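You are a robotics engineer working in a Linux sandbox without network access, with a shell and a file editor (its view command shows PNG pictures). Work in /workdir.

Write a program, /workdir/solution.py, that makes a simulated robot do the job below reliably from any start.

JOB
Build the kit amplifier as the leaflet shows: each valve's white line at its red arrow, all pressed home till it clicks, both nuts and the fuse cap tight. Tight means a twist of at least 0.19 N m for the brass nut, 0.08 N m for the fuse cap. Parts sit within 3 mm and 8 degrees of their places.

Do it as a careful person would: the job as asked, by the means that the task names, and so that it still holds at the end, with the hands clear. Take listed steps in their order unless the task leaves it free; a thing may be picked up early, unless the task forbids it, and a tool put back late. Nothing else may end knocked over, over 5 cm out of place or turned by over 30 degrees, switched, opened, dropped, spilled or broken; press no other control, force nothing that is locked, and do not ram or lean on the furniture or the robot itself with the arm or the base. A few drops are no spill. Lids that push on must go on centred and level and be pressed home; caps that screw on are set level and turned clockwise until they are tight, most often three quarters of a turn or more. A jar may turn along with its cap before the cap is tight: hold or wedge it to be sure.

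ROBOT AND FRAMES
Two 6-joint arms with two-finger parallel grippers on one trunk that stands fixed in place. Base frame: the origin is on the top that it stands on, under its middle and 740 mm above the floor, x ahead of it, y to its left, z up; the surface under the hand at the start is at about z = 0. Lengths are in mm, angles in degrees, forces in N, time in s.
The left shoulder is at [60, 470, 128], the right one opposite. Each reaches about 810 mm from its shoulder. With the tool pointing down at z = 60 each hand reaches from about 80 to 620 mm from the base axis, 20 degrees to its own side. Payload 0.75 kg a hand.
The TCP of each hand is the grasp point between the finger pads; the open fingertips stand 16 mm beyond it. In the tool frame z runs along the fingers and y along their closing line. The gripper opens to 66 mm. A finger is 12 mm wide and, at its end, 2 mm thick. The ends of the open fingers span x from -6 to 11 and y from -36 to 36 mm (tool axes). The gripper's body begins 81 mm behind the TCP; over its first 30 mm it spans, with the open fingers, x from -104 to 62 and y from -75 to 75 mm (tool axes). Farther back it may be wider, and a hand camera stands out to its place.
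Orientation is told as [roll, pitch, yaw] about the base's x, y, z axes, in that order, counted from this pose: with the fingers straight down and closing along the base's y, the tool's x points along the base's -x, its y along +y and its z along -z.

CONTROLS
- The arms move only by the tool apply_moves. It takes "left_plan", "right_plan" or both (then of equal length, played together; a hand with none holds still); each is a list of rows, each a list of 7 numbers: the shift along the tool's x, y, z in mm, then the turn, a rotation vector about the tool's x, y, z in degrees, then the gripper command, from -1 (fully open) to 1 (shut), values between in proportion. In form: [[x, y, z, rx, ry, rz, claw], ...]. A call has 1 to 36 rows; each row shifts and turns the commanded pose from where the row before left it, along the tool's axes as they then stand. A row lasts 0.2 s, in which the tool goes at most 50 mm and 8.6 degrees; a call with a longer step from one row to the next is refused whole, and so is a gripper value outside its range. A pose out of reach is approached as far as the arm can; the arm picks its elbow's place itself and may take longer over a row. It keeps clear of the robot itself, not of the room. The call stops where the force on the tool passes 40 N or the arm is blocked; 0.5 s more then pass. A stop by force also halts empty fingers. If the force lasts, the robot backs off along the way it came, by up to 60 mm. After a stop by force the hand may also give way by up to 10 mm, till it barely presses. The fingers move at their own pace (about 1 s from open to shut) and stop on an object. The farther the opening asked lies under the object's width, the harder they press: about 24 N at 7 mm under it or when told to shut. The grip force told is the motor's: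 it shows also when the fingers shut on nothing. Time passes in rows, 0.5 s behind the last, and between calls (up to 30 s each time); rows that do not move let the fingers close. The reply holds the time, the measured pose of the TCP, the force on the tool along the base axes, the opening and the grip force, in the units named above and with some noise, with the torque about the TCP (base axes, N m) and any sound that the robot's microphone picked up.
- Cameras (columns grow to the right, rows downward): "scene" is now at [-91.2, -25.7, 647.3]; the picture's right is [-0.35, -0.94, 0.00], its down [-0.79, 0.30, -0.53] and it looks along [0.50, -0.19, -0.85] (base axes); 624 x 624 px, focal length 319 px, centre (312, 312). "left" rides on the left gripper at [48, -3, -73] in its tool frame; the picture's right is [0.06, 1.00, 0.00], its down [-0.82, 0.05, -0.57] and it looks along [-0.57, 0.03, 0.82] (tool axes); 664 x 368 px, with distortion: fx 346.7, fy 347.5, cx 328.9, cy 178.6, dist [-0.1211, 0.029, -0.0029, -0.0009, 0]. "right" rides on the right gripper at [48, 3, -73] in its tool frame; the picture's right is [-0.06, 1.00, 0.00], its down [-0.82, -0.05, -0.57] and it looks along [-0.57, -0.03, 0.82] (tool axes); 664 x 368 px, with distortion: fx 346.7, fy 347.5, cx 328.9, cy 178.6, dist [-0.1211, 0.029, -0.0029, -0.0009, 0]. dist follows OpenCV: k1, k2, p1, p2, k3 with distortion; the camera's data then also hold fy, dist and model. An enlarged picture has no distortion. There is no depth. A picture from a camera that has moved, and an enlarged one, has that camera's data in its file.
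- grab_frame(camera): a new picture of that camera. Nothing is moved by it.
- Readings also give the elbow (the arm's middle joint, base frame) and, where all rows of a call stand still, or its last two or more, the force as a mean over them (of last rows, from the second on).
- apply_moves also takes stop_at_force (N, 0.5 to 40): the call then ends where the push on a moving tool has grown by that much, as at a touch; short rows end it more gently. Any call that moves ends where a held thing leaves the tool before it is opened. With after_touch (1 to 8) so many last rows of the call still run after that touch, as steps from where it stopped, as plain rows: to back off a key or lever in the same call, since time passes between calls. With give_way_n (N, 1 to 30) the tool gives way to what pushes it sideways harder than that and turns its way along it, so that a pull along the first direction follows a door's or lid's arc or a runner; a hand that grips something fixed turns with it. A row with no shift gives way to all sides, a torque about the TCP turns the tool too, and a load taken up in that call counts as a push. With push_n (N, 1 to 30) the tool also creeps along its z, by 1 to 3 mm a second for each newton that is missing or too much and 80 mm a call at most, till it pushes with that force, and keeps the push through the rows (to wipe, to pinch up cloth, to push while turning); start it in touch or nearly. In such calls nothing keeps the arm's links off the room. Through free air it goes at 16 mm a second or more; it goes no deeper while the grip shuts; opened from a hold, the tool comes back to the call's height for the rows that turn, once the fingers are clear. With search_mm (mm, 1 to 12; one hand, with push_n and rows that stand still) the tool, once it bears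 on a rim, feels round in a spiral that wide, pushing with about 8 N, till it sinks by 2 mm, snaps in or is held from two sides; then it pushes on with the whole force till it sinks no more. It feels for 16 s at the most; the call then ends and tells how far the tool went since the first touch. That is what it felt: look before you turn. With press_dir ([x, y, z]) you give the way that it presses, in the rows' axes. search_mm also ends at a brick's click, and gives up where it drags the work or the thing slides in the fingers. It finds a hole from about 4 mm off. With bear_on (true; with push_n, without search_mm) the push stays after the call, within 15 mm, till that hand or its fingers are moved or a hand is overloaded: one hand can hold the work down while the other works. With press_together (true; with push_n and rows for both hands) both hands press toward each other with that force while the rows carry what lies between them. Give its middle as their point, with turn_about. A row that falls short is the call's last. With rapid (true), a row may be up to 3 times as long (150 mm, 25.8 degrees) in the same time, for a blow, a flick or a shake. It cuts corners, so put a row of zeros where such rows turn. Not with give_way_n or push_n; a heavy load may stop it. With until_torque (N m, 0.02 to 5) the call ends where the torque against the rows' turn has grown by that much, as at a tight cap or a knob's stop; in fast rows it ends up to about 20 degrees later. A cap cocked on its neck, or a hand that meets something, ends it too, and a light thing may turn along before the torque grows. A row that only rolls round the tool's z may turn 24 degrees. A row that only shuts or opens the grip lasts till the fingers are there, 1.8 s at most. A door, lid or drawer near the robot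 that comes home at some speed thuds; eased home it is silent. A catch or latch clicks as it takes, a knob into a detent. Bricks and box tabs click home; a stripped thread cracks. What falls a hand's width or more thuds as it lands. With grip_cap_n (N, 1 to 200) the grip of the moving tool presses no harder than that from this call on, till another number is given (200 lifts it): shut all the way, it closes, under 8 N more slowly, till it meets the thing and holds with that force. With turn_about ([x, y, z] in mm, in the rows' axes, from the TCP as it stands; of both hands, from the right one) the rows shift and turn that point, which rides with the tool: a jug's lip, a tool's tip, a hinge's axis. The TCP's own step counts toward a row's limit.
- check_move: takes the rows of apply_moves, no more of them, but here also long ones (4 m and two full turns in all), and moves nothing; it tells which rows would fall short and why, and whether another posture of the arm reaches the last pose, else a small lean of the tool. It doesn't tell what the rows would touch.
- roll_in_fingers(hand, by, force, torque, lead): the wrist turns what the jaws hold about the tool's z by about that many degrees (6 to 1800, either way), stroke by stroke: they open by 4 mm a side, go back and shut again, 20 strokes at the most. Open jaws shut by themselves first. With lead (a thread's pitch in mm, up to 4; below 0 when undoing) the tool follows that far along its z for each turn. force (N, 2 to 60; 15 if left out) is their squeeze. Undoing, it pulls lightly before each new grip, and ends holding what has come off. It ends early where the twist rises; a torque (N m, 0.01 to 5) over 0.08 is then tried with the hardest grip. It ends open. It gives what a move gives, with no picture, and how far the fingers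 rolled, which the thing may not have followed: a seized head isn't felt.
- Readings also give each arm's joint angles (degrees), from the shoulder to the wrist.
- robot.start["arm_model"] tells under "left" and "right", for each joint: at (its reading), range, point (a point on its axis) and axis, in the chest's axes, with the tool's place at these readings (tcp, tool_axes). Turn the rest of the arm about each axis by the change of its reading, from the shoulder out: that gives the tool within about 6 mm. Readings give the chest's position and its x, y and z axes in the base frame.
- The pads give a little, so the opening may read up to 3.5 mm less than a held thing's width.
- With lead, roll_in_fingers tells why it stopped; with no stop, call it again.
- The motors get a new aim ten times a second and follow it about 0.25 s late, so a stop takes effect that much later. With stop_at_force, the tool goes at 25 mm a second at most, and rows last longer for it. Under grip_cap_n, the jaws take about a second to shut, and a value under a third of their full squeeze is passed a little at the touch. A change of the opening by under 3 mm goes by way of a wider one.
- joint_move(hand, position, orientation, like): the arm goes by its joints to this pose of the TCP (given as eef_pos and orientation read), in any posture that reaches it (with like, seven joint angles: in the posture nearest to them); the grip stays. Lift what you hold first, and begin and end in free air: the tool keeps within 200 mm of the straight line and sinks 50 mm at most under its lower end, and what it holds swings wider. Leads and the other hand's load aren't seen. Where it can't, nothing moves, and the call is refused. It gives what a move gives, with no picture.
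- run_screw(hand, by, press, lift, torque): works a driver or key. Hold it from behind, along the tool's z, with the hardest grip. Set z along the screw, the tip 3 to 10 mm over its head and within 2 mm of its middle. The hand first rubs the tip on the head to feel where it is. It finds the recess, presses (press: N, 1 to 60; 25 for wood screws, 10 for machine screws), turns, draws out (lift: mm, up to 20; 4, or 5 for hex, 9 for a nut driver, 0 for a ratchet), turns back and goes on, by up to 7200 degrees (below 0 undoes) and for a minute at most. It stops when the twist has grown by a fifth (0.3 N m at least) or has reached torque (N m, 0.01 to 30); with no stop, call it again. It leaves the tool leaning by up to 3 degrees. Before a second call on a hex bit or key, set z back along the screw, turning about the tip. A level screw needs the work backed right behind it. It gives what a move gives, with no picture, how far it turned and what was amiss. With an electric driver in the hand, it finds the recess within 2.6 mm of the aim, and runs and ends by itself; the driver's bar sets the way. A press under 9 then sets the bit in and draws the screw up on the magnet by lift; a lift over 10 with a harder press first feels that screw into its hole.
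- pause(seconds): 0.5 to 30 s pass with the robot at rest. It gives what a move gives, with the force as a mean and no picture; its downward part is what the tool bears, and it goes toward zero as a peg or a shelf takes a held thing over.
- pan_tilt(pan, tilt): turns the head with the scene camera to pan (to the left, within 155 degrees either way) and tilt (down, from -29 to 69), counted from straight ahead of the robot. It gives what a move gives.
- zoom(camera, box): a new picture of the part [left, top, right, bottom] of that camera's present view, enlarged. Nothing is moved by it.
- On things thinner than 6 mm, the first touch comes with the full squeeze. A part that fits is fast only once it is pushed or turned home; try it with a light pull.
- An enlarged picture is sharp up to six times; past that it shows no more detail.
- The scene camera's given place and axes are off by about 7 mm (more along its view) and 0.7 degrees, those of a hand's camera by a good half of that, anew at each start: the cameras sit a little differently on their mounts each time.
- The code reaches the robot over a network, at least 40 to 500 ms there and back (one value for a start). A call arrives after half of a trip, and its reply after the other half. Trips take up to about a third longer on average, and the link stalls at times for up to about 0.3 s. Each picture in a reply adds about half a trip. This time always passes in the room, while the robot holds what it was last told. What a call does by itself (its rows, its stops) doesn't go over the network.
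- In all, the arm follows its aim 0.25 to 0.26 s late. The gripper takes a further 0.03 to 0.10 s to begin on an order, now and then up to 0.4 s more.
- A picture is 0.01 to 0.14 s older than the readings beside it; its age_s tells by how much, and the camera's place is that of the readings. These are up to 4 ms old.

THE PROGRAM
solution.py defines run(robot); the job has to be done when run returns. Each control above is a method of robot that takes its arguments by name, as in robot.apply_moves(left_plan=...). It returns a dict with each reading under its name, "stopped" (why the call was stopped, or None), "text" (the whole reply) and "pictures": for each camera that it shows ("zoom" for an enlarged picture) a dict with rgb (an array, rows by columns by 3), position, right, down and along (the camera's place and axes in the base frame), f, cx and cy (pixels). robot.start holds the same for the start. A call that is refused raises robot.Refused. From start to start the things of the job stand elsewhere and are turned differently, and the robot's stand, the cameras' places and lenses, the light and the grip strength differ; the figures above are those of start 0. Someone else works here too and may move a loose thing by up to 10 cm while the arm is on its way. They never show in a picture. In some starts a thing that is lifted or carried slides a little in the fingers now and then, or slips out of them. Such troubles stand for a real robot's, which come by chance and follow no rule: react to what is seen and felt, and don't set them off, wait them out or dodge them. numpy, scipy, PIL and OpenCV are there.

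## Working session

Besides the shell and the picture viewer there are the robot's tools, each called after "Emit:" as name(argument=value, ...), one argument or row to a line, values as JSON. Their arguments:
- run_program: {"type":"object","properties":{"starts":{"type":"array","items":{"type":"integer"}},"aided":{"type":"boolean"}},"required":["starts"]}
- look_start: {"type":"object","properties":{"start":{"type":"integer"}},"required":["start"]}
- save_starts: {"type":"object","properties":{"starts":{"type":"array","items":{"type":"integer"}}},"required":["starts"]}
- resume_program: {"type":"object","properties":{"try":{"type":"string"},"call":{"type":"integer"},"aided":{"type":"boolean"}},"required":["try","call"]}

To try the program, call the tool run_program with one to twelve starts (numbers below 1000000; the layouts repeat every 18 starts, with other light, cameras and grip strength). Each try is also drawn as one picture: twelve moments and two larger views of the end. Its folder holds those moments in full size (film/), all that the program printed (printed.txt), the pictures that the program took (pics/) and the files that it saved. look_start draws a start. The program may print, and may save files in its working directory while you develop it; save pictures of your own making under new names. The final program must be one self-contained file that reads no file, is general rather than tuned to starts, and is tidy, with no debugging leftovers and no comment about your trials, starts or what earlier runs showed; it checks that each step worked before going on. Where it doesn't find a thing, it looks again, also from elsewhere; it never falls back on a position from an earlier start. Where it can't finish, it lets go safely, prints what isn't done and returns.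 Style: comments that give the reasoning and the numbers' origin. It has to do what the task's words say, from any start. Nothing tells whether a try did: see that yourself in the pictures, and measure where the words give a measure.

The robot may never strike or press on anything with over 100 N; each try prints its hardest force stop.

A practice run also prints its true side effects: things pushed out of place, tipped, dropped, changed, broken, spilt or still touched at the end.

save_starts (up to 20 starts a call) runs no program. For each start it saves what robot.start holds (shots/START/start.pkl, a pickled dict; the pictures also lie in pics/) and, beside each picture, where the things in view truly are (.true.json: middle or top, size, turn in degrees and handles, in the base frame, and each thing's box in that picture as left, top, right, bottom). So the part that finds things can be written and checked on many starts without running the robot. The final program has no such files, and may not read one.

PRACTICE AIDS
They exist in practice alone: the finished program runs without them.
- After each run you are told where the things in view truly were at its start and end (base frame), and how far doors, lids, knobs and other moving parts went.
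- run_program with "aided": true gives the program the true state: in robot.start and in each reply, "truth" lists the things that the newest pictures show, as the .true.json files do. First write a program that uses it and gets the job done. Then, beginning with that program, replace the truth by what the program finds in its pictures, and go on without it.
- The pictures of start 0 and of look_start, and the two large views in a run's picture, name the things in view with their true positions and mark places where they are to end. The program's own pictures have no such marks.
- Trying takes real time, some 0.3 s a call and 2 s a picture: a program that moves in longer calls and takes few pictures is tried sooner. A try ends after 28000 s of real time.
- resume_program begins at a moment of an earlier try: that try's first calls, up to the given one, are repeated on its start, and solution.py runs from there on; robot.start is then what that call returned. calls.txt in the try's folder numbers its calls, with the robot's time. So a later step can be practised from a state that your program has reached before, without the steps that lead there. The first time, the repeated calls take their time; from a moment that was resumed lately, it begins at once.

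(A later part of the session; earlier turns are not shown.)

View /workdir/tmp/a.png

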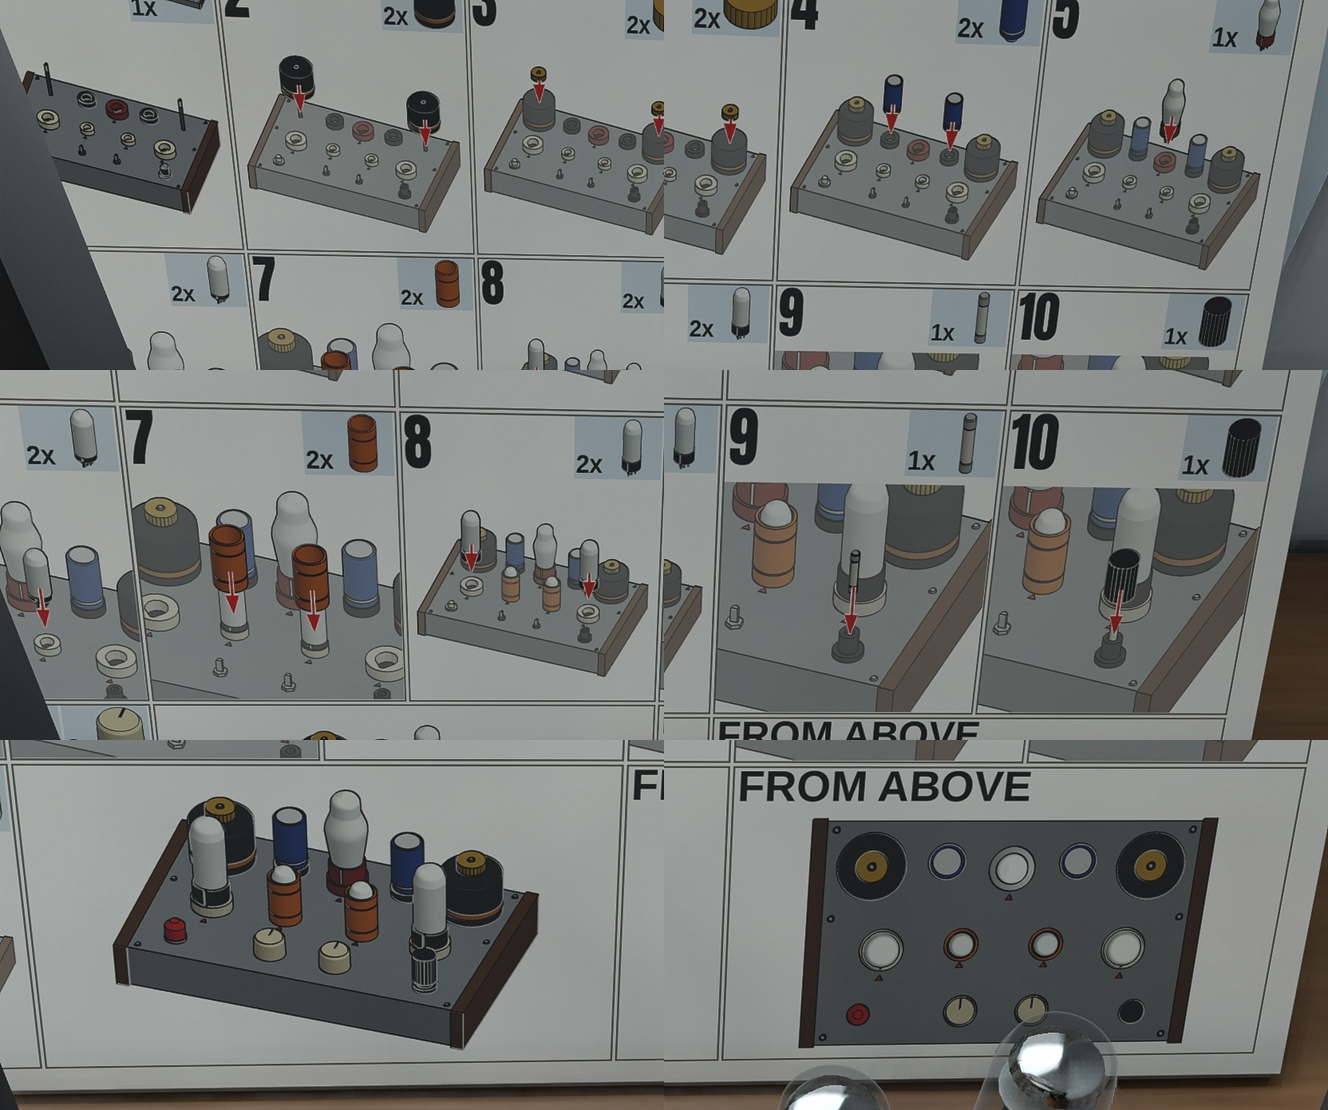

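```bash
cd /workdir; python3 -c "
from PIL import Image
import pickle
for k in range(3):
  W=Image.new('RGB',(624*3,480*2))
  for i in range(6):
    d=pickle.load(open(f'shots/{k*6+i}/start.pkl','rb'))
    im=Image.fromarray(d['pictures']['scene']['rgb']).crop((0,60,624,540))
    W.paste(im,((i%3)*624,(i//3)*480))
    print(k*6+i,d['left_eef_pos'],d['right_eef_pos'],d['head pan, tilt'],d['pictures']['scene']['position'],d['pictures']['scene']['f'],d['pictures']['left']['f'],d['arm_model']['left']['point'][1],d['chest position'])
  W.save(f'tmp/m{k}.png')"
```

```text
0 [394.5, 468.5, 202.1] [285.3, -306.1, 314.9] [-20.5, 57.7] [-91.2 -25.7 647.3] 319.3 346.7 [60.0, 470.0, 0.0] [0.1, -0.0, 127.7]
1 [394.9, 471.0, 202.1] [280.2, -311.5, 339.7] [-11.8, 66.8] [-99.6 -12.6 636.7] 247.7 346.7 [60.0, 470.0, 0.0] [-0.0, -0.0, 128.2]
2 [342.1, 89.0, 260.0] [305.1, -179.9, 283.3] [-5.7, 61.0] [-91.   -7.  643.2] 310.9 346.7 [60.0, 470.0, 0.0] [0.1, 0.2, 127.9]
3 [288.0, 5.8, 229.0] [389.0, -411.7, 232.4] [-5.5, 61.4] [-91.3  -6.7 642.8] 233.5 346.7 [60.0, 470.0, 0.0] [0.1, -0.2, 127.9]
4 [287.6, 15.3, 228.7] [339.7, -244.1, 270.1] [-2.1, 62.5] [-92.6  -2.4 641.5] 270.5 346.7 [60.0, 470.0, 0.0] [0.0, 0.2, 128.0]
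5 [347.5, 59.4, 229.8] [305.0, -176.7, 232.6] [-4.9, 59.0] [-88.3  -6.2 645.8] 286.2 346.7 [60.0, 470.0, 0.0] [0.0, 0.1, 128.0]
6 [339.9, 93.2, 229.9] [394.8, -468.1, 221.1] [-8.8, 60.7] [-90.9 -10.7 643.7] 324.2 346.7 [60.0, 470.0, 0.0] [-0.2, -0.0, 127.9]
7 [322.9, 142.2, 230.5] [325.4, -136.1, 276.4] [-2.1, 57.1] [-85.7  -2.7 648.1] 304.0 346.7 [60.0, 470.0, 0.0] [-0.1, 0.2, 128.1]
8 [348.7, 51.2, 229.0] [379.8, -277.1, 231.2] [-1.5, 62.6] [-92.7  -1.7 641.4] 291.0 346.7 [60.0, 470.0, 0.0] [0.0, -0.1, 128.1]
9 [287.7, 8.5, 229.0] [298.3, -293.9, 341.3] [-7.0, 60.6] [-90.5  -8.5 643.7] 311.6 346.7 [60.0, 470.0, 0.0] [-0.1, -0.0, 127.9]
10 [394.5, 470.2, 202.0] [394.8, -468.7, 202.3] [-7.6, 61.9] [-92.2  -9.  642.2] 250.8 346.7 [60.0, 470.0, 0.0] [0.1, -0.2, 128.0]
11 [395.2, 469.3, 227.6] [421.1, -357.9, 232.8] [-15.2, 61.5] [-93.5 -18.  642.7] 285.9 346.7 [60.0, 470.0, 0.0] [-0.1, -0.1, 128.0]
12 [394.1, 470.9, 202.1] [394.3, -470.4, 201.9] [-8.9, 54.4] [-83.4 -12.  651.7] 288.5 346.7 [60.0, 470.0, 0.0] [-0.0, -0.0, 128.0]
13 [314.0, 161.7, 231.1] [316.9, -154.0, 230.9] [1.0, 60.5] [-89.9   1.1 643.9] 272.7 346.7 [60.0, 470.0, 0.0] [0.1, -0.0, 128.0]
14 [348.1, 54.9, 229.3] [395.1, -469.9, 224.2] [-16.4, 63.2] [-96.1 -18.8 640.6] 257.6 346.7 [60.0, 470.0, 0.0] [-0.0, 0.0, 128.1]
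15 [328.7, 129.7, 230.5] [315.9, -156.4, 230.7] [-0.2, 65.3] [-9.630e+01 -3.000e-01  6.382e+02] 242.1 346.7 [60.0, 470.0, 0.0] [-0.1, -0.1, 127.9]
16 [349.4, 47.2, 230.3] [328.7, -257.8, 233.3] [-7.8, 58.0] [-87.5  -9.9 647. ] 282.4 346.7 [60.0, 470.0, 0.0] [-0.1, -0.0, 127.9]
17 [345.5, 67.7, 230.3] [357.7, -215.4, 232.5] [-4.0, 54.4] [-82.8  -5.4 651.7] 313.6 346.7 [60.0, 470.0, 0.0] [0.0, 0.2, 127.9]
```

View /workdir/tmp/m0.png

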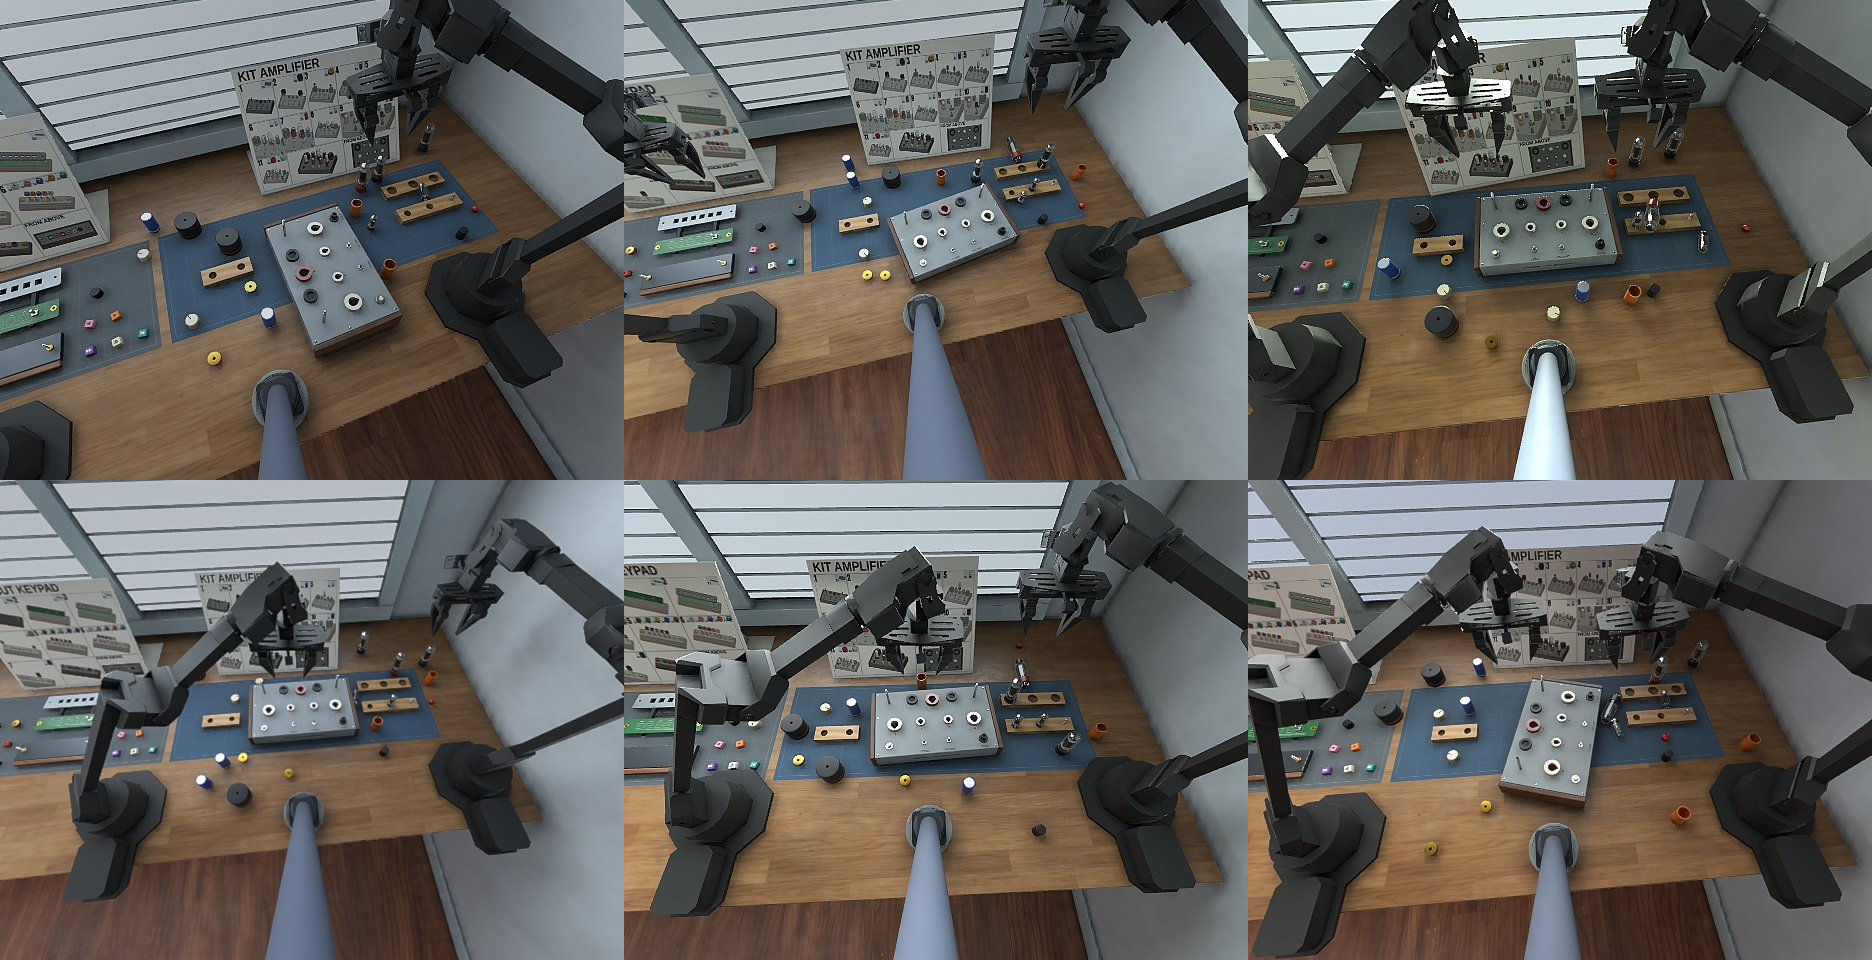

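View /workdir/tmp/m1.png

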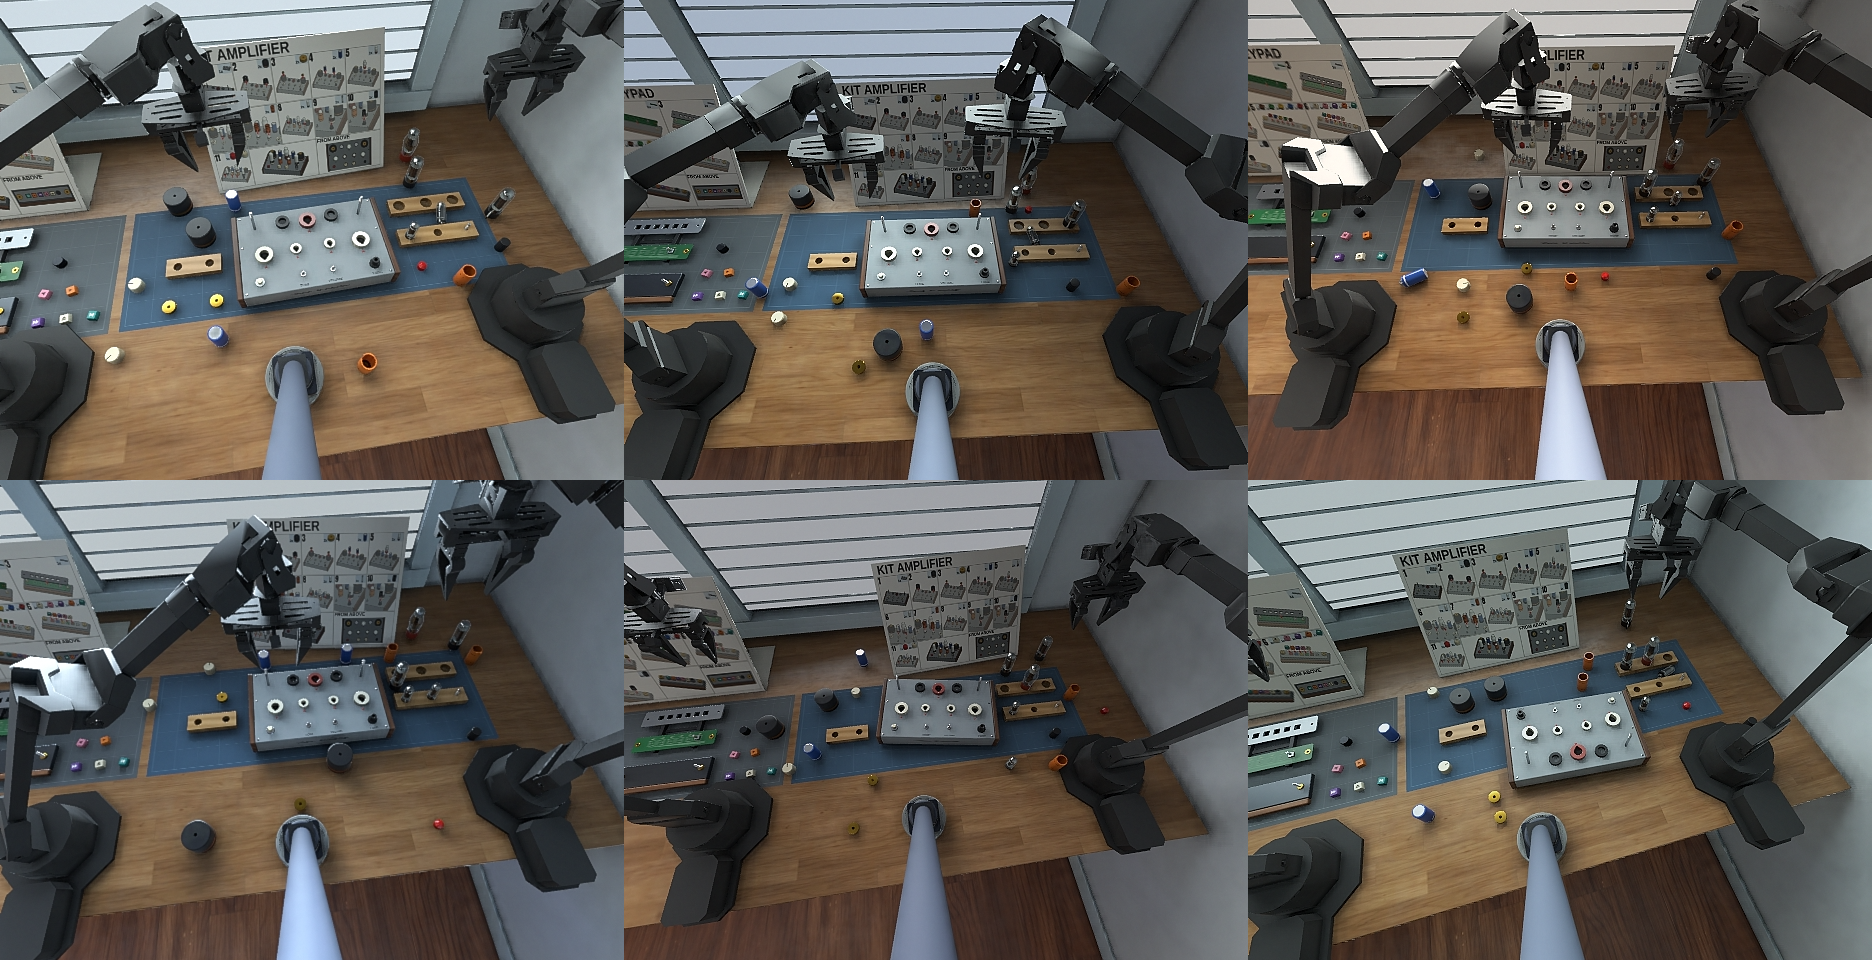

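View /workdir/tmp/m2.png

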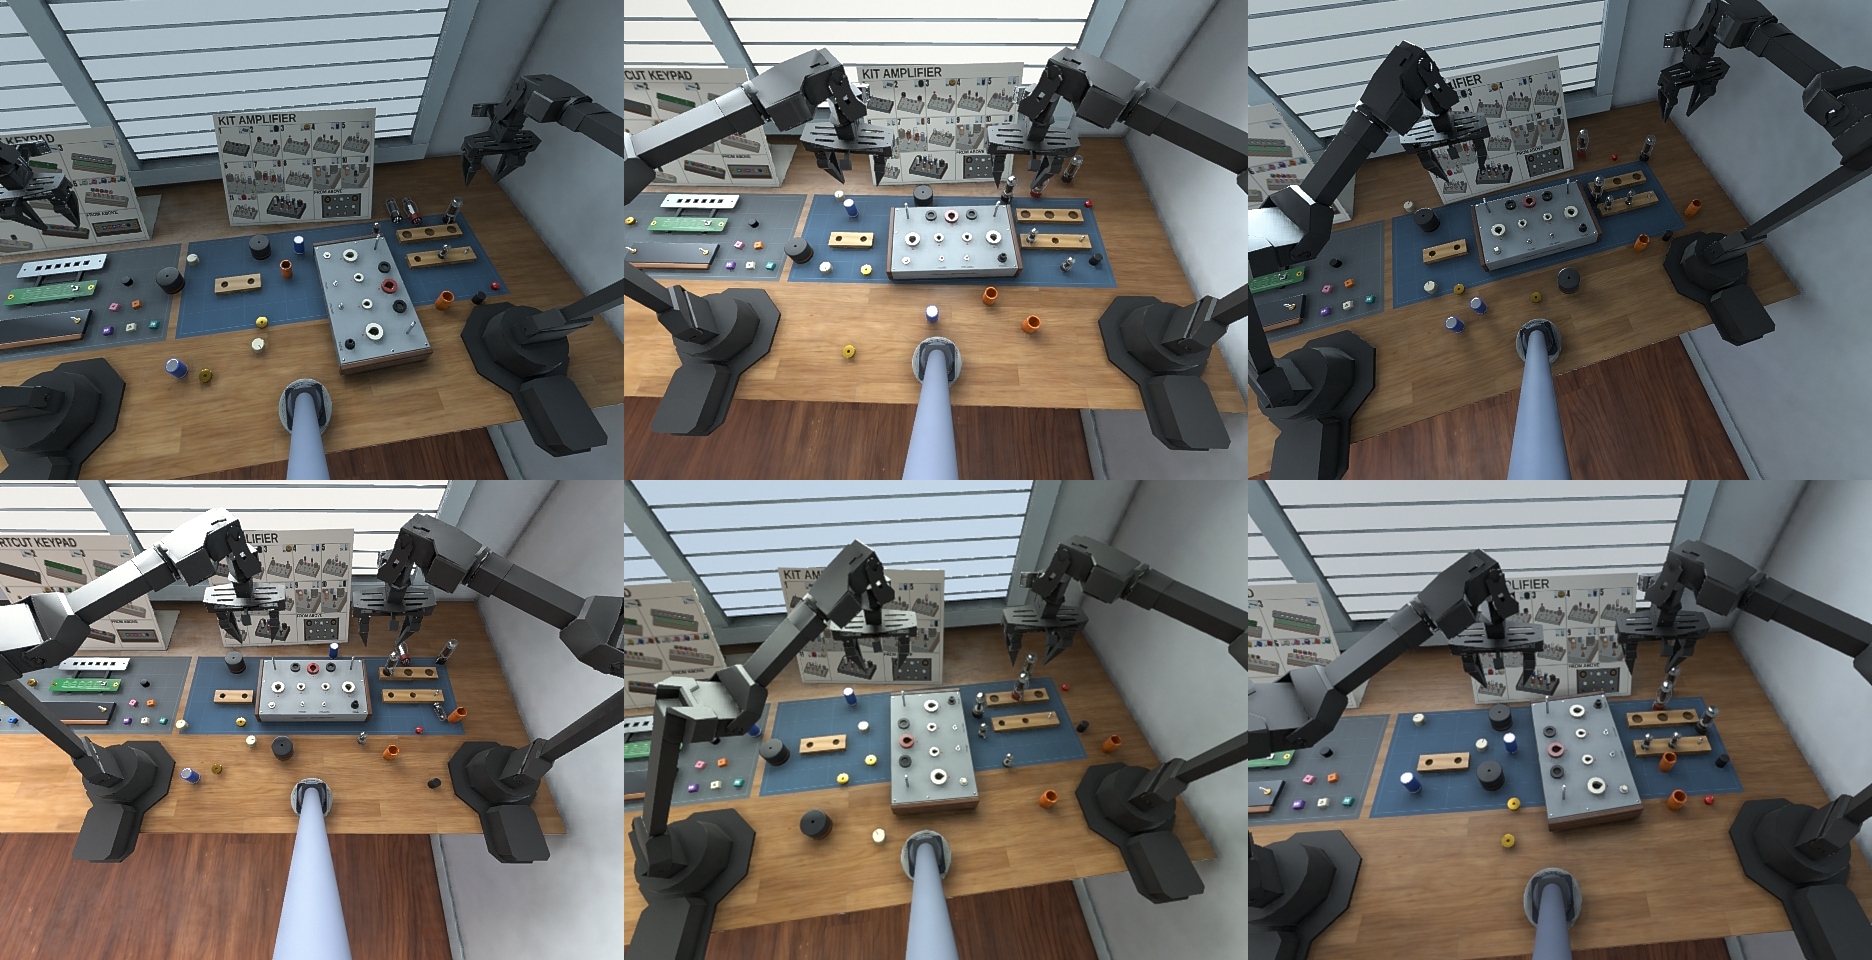

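View /workdir/runs/002_start0/film.png

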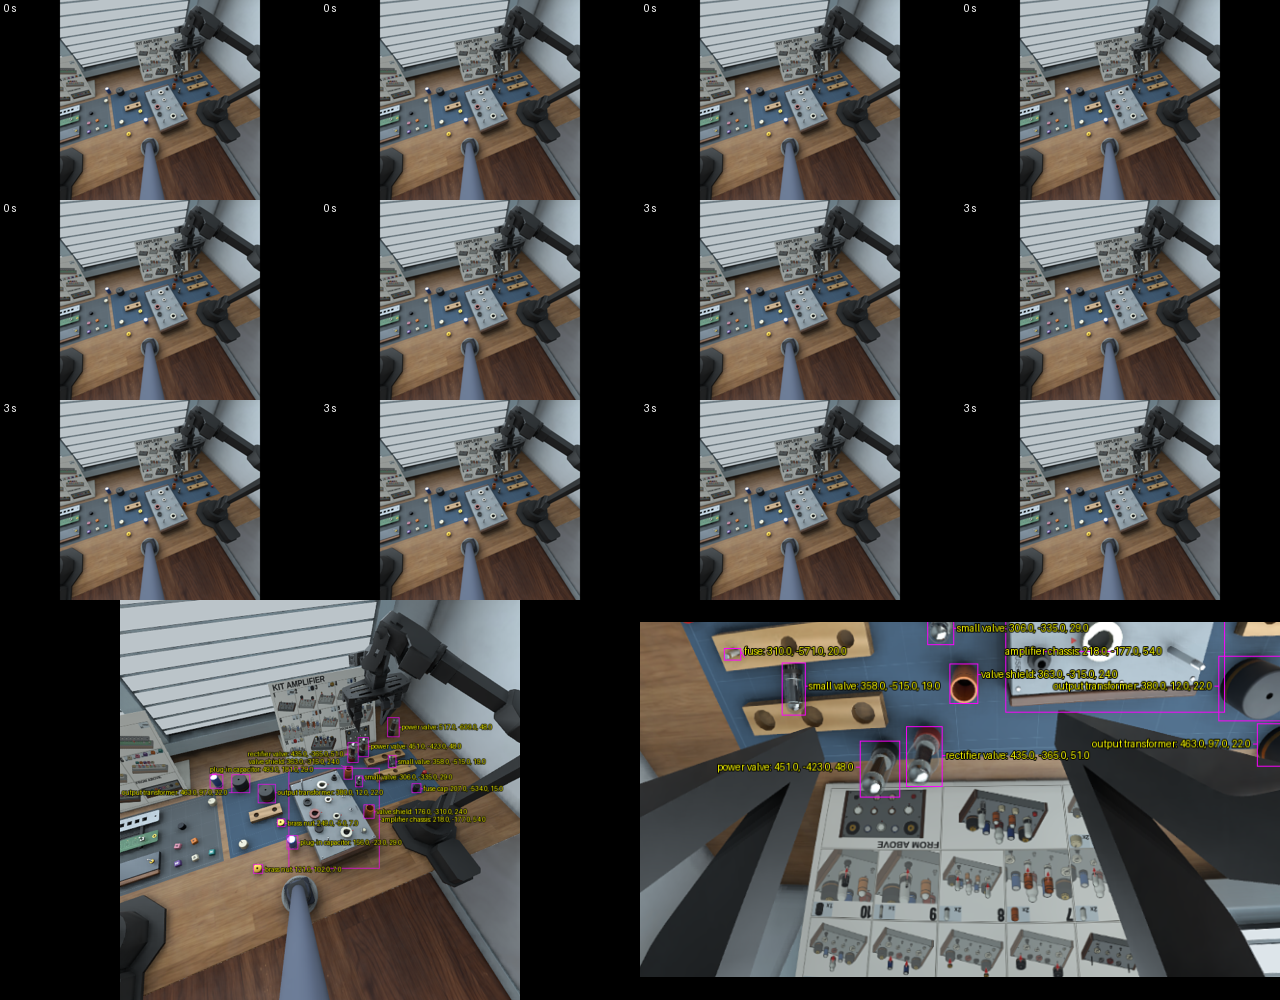

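```bash
cd /workdir; cat > solution.py <<'EOF'
import numpy as np, pickle, os, sys, time
from scipy.spatial.transform import Rotation as Rot
R0=np.diag([-1.,1,-1])
def pose(r,h):
    return np.array(r[h+'_eef_pos']), Rot.from_euler('xyz',r[h+'_orientation'],degrees=True).as_matrix()@R0
def run(robot):
    print(os.getcwd(), os.listdir('.'), sys.version, os.cpu_count())
    print(robot.start['truth'])
    r=robot.apply_moves(right_plan=[[0,0,0,0,0,0,-1]]*2)
    print(r['text']); print(r.keys(), r['pictures'].keys())
    r=robot.check_move(right_plan=[[0,300,0,0,0,0,-1],[-300,0,0,0,0,0,-1]])
    print(r['text']); print(r.keys())
    r=robot.joint_move(hand='right',position=[350,-560,260],orientation=[0,0,0])
    print(r['text']); print(r['pictures'].keys())
    r=robot.pan_tilt(pan=-20.5,tilt=57.7)
    print(r['text']); print(r['pictures'].keys())
    p=r['pictures'].get('scene') or robot.grab_frame(camera='scene')['pictures']['scene']
    def px(P):
        d=np.array(P)-p['position']
        return p['cx']+p['f']*d@p['right']/(d@p['along']), p['cy']+p['f']*d@p['down']/(d@p['along'])
    for P in ([440,-390,48],[335,-540,20],[330,-325,24],[200,-560,15],[200,-15,20],[420,55,22],[300,-130,60],[300,-225,60],[218,-130,60],[218,-225,60],[130,-130,60],[130,-225,60]):
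        u,v=px(P)
        r=robot.zoom(camera='scene',box=[u-30,v-30,u+30,v+30])
    print(r['text'], r.get('truth'))
    r=robot.pause(seconds=0.5); print(r['text'])
EOF
```

```text
(no output)
```

Emit:
run_program(
  starts=[0],
  aided=true,
)

```text
start 0: the program ran to its end; ended at 9 s after 18 calls; force stops 0; side effects: none; picture: runs/003_start0/film.png
truly, at the start (base frame, mm): amplifier chassis middle [218.0, -177.0, 54.0], turned 2.0 degrees; output transformer middle [380.0, 12.0, 22.0], turned -87.0 degrees; output transformer middle [463.0, 97.0, 22.0], turned 137.0 degrees; fuse middle [310.0, -571.0, 20.0], turned -90.0 degrees; brass nut middle [249.0, -5.0, 7.0], turned 37.0 degrees; brass nut middle [121.0, 102.0, 7.0], turned 0.0 degrees; plug-in capacitor middle [493.0, 181.0, 29.0], turned -6.0 degrees; plug-in capacitor middle [156.0, -23.0, 29.0], turned -178.0 degrees; rectifier valve middle [435.0, -365.0, 51.0], turned 53.0 degrees; small valve middle [306.0, -335.0, 29.0], turned 123.0 degrees; small valve middle [358.0, -515.0, 19.0], turned -20.0 degrees; valve shield middle [363.0, -315.0, 24.0], turned 83.0 degrees; valve shield middle [176.0, -310.0, 24.0], turned 86.0 degrees; power valve middle [451.0, -423.0, 48.0], turned 0.0 degrees; power valve middle [517.0, -609.0, 48.0], turned 44.0 degrees; fuse cap middle [207.0, -534.0, 15.0], turned -130.0 degrees
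truly, at the end (base frame, mm): amplifier chassis middle [218.0, -177.0, 54.0], turned 2.0 degrees; output transformer middle [380.0, 12.0, 22.0], turned -87.0 degrees; output transformer middle [463.0, 97.0, 22.0], turned 137.0 degrees; brass nut middle [249.0, -5.0, 7.0], turned 37.0 degrees; brass nut middle [121.0, 102.0, 7.0], turned 0.0 degrees; plug-in capacitor middle [493.0, 181.0, 29.0], turned -6.0 degrees; plug-in capacitor middle [156.0, -23.0, 29.0], turned -178.0 degrees; rectifier valve middle [435.0, -365.0, 51.0], turned 53.0 degrees; small valve middle [306.0, -335.0, 29.0], turned 123.0 degrees; small valve middle [358.0, -515.0, 19.0], turned -20.0 degrees; valve shield middle [363.0, -315.0, 24.0], turned 83.0 degrees; valve shield middle [176.0, -310.0, 24.0], turned 86.0 degrees; power valve middle [451.0, -423.0, 48.0], turned 0.0 degrees; power valve middle [517.0, -609.0, 48.0], turned 44.0 degrees; fuse cap middle [207.0, -534.0, 15.0], turned -130.0 degrees; pointer knob middle [419.0, 211.0, 10.0], turned -23.0 degrees
e': [6.0, 6.0, 32.0], 'yaw': -90.0, 'tilt': 0, 'foot_top_z': [4.0, 36.0]}, {'name': 'brass nut', 'centre': [249.0, -5.0, 7.0], 'size': [24.0, 24.0, 13.0], 'yaw': 37.0, 'tilt': 0, 'foot_top_z': [0.0, 13.0]}, {'name': 'brass nut', 'centre': [121.0, 102.0, 7.0], 'size': [24.0, 24.0, 13.0], 'yaw': 0.0, 'tilt': 0, 'foot_top_z': [0.0, 13.0]}, {'name': 'plug-in capacitor', 'centre': [493.0, 181.0, 29.0], 'size': [28.0, 28.0, 58.0], 'yaw': -6.0, 'tilt': 0, 'foot_top_z': [0.0, 58.0]}, {'name': 'plug-in capacitor', 'centre': [156.0, -23.0, 29.0], 'size': [28.0, 28.0, 58.0], 'yaw': -178.0, 'tilt': 0, 'foot_top_z': [0.0, 58.0]}, {'name': 'rectifier valve', 'centre': [435.0, -365.0, 51.0], 'size': [37.0, 37.0, 102.0], 'yaw': 53.0, 'tilt':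 0, 'foot_top_z': [0.0, 102.0]}, {'name': 'small valve', 'centre': [306.0, -335.0, 29.0], 'size': [21.0, 21.0, 57.0], 'yaw': 123.0, 'tilt': 0, 'foot_top_z': [0.0, 57.0]}, {'name': 'small valve', 'centre': [358.0, -515.0, 19.0], 'size': [21.0, 21.0, 57.0], 'yaw': -20.0, 'tilt': 63, 'foot_top_z': [-5.0, 43.0]}, {'name': 'valve shield', 'centre': [363.0, -315.0, 24.0], 'size': [27.0, 27.0, 48.0], 'yaw': 83.0, 'tilt': 0, 'foot_top_z': [0.0, 48.0]}, {'name': 'valve shield', 'centre': [176.0, -310.0, 24.0], 'size': [27.0, 27.0, 48.0], 'yaw': 86.0, 'tilt': 0, 'foot_top_z': [0.0, 48.0]}, {'name': 'power valve', 'centre': [451.0, -423.0, 48.0], 'size': [32.0, 32.0, 95.0], 'yaw': 0.0, 'tilt': 0, 'foot_top_z': [0.0, 95.0]}, {'name': 'power valve', 'centre': [517.0, -609.0, 48.0], 'size': [32.0, 32.0, 95.0], 'yaw': 44.0, 'tilt': 0, 'foot_top_z': [0.0, 95.0]}, {'name': 'fuse cap', 'centre': [207.0, -534.0, 15.0], 'size': [22.0, 22.0, 30.0], 'yaw': -130.0, 'tilt': 0, 'foot_top_z': [0.0, 30.0]}]
t: 8.8
left_eef_pos: [394.2, 468.6, 201.9]
left_orientation: [0.2, 1.1, -0.1]
left_wrist_force: [1.1, 0.5, 0.3]
left_mean force: [1.06, 0.11, 0.19]
left_moment: [-0.03, -0.01, -0.04]
left_width: 66.1
left_gripper_force: 0.1
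left_joint angles: [0.3, -3.8, 0.0, 99.4, -0.2, 85.5, 0.2]
left_elbow: [101.7, 470.7, 432.8]
right_eef_pos: [349.8, -558.6, 257.4]
right_orientation: [0.1, 0.6, 0.1]
right_wrist_force: [-0.4, 1.0, 2.1]
right_mean force: [0.23, 0.56, 1.92]
right_moment: [0.02, 0.06, -0.05]
right_width: 66.1
right_gripper_force: 0.1
right_joint angles: [-17.0, -10.1, 0.0, 95.6, -0.1, 95.1, -17.1]
right_elbow: [65.2, -471.9, 435.1]
chest position: [0.1, -0.0, 127.7]
chest axes: [[1.0, 0.0, 0.0], [0.0, 1.0, 0.0], [0.0, 0.0, 1.0]]
head pan, tilt: [-20.5, 57.7]
```

```bash
cd /workdir; grep -v "^left_\|^chest\|^\[{" runs/003_start0/printed.txt | cut -c1-900 | head -70; ls runs/003_start0/pics; cat > mont.py <<'EOF'
import sys
from PIL import Image
def mont(files,out,cols,scale=1.0):
    ims=[Image.open(f).convert('RGB') if isinstance(f,str) else Image.fromarray(f) for f in files]
    ims=[i.resize((int(i.width*scale),int(i.height*scale)),Image.LANCZOS) for i in ims]
    w=max(i.width for i in ims);h=max(i.height for i in ims)
    W=Image.new('RGB',(w*cols,h*((len(ims)+cols-1)//cols)))
    for k,i in enumerate(ims): W.paste(i,((k%cols)*w,(k//cols)*h))
    W.save(out)
if __name__=='__main__':
    mont(sys.argv[4:],sys.argv[1],int(sys.argv[2]),float(sys.argv[3]))
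EOF
python3 mont.py tmp/a.png 3 0.8 $(ls runs/003_start0/pics/*zoom.png | head -6);python3 mont.py tmp/b.png 3 0.8 $(ls runs/003_start0/pics/*zoom.png | tail -6)
```

```text
/workdir/runs/003_start0 ['.link', 'solution.py', 'printed.txt', 'pics'] 3.13.15 (main, Aug  5 2026, 12:25:43) [GCC 15.3.0] 2
t: 1.1
right_eef_pos: [285.3, -306.0, 314.9]
right_orientation: [-0.5, 0.9, 0.2]
right_wrist_force: [-0.6, 1.4, -1.1]
right_mean force: [-0.13, 0.11, 0.13]
right_moment: [-0.08, 0.0, 0.0]
right_width: 66.1
right_gripper_force: 0.0
right_joint angles: [36.0, -12.5, 0.0, 86.8, 0.2, 106.6, 35.8]
right_elbow: [52.4, -473.1, 436.0]
right joints allow a turn about the tool's z of: [140.0, -210.0]
head pan, tilt: [-20.5, 57.7]
dict_keys(['stopped', 'text', 't', 'left_eef_pos', 'left_orientation', 'left_wrist_force', 'left_mean force', 'left_moment', 'left_width', 'left_gripper_force', 'left_joint angles', 'left_elbow', 'right_eef_pos', 'right_orientation', 'right_wrist_force', 'right_mean force', 'right_moment', 'right_width', 'right_gripper_force', 'right_joint angles', 'right_elbow', "right joints allow a turn about the tool's z of", 'chest position', 'chest axes', 'head pan, tilt', 'truth', 'pictures']) dict_keys([])
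right hand would fall short: row 1, 2 (row 1: joint 5 at its end (1 is at the shoulder); short by 55.0 mm and 0.0 degrees; no clear posture reaches the last pose from here)
dict_keys(['stopped', 'text', 'right hand would fall short', 'truth', 'pictures'])
t: 3.1
right_eef_pos: [350.0, -558.5, 258.3]
right_orientation: [0.1, 0.5, 0.1]
right_wrist_force: [1.1, -0.1, 2.8]
right_moment: [-0.03, 0.06, -0.05]
right_width: 66.1
right_gripper_force: 0.0
right_joint angles: [-16.9, -10.1, 0.0, 95.5, -0.1, 95.2, -17.1]
right_elbow: [65.2, -471.9, 435.1]
head pan, tilt: [-20.5, 57.7]
dict_keys([])
t: 4.3
right_eef_pos: [350.0, -558.5, 258.1]
right_orientation: [0.1, 0.5, 0.1]
right_wrist_force: [0.6, 0.5, 2.8]
right_moment: [0.04, 0.09, -0.08]
right_width: 66.1
right_gripper_force: 0.0
right_joint angles: [-16.9, -10.1, 0.0, 95.5, -0.1, 95.1, -17.1]
right_elbow: [65.2, -471.9, 435.1]
head pan, tilt: [-20.5, 57.7]
dict_keys([])
10.40 times; it has an f, cx and cy of its own [{'name': 'amplifier chassis', 'centre': [218.0, -177.0, 54.0], 'size': [324.0, 194.0, 108.0], 'yaw': 2.0, 'tilt': 0, 'foot_top_z': [0.0, 108.0]}, {'name': 'output transformer', 'centre': [380.0, 12.0, 22.0], 'size': [52.0, 52.0, 44.0], 'yaw': -87.0, 'tilt': 0, 'foot_top_z': [0.0, 44.0]}, {'name': 'output transformer', 'centre': [463.0, 97.0, 22.0], 'size': [52.0, 52.0, 44.0], 'yaw': 137.0, 'tilt': 0, 'foot_top_z': [0.0, 44.0]}, {'name': 'fuse', 'centre': [310.0, -571.0, 20.0], 'size': [6.0, 6.0, 32.0], 'yaw': -90.0, 'tilt': 0, 'foot_top_z': [4.0, 36.0]}, {'name': 'brass nut', 'centre': [249.0, -5.0, 7.0], 'size': [24.0, 24.0, 13.0], 'yaw': 37.0, 'tilt': 0, 'foot_top_z': [0.0, 13.0]}, {'name': 'brass nut', 'centre': [121.0, 102.0, 7.0], 'size': [24.0, 24.0, 13.0], 'yaw': 0.0, 'tilt': 0, 'foot_top_z': [0.0, 13.0]},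 {'name': 'plug-in capacitor
t: 8.8
right_eef_pos: [349.8, -558.6, 257.4]
right_orientation: [0.1, 0.6, 0.1]
right_wrist_force: [-0.4, 1.0, 2.1]
right_mean force: [0.23, 0.56, 1.92]
right_moment: [0.02, 0.06, -0.05]
right_width: 66.1
right_gripper_force: 0.1
right_joint angles: [-17.0, -10.1, 0.0, 95.6, -0.1, 95.1, -17.1]
right_elbow: [65.2, -471.9, 435.1]
head pan, tilt: [-20.5, 57.7]
000_left.json
000_left.png
000_right.json
000_right.png
000_scene.json
000_scene.png
005_scene.json
005_scene.png
006_zoom.json
006_zoom.png
007_zoom.json
007_zoom.png
008_zoom.json
008_zoom.png
009_zoom.json
009_zoom.png
010_zoom.json
010_zoom.png
011_zoom.json
011_zoom.png
012_zoom.json
012_zoom.png
013_zoom.json
013_zoom.png
014_zoom.json
014_zoom.png
015_zoom.json
015_zoom.png
016_zoom.json
016_zoom.png
017_zoom.json
017_zoom.png
```

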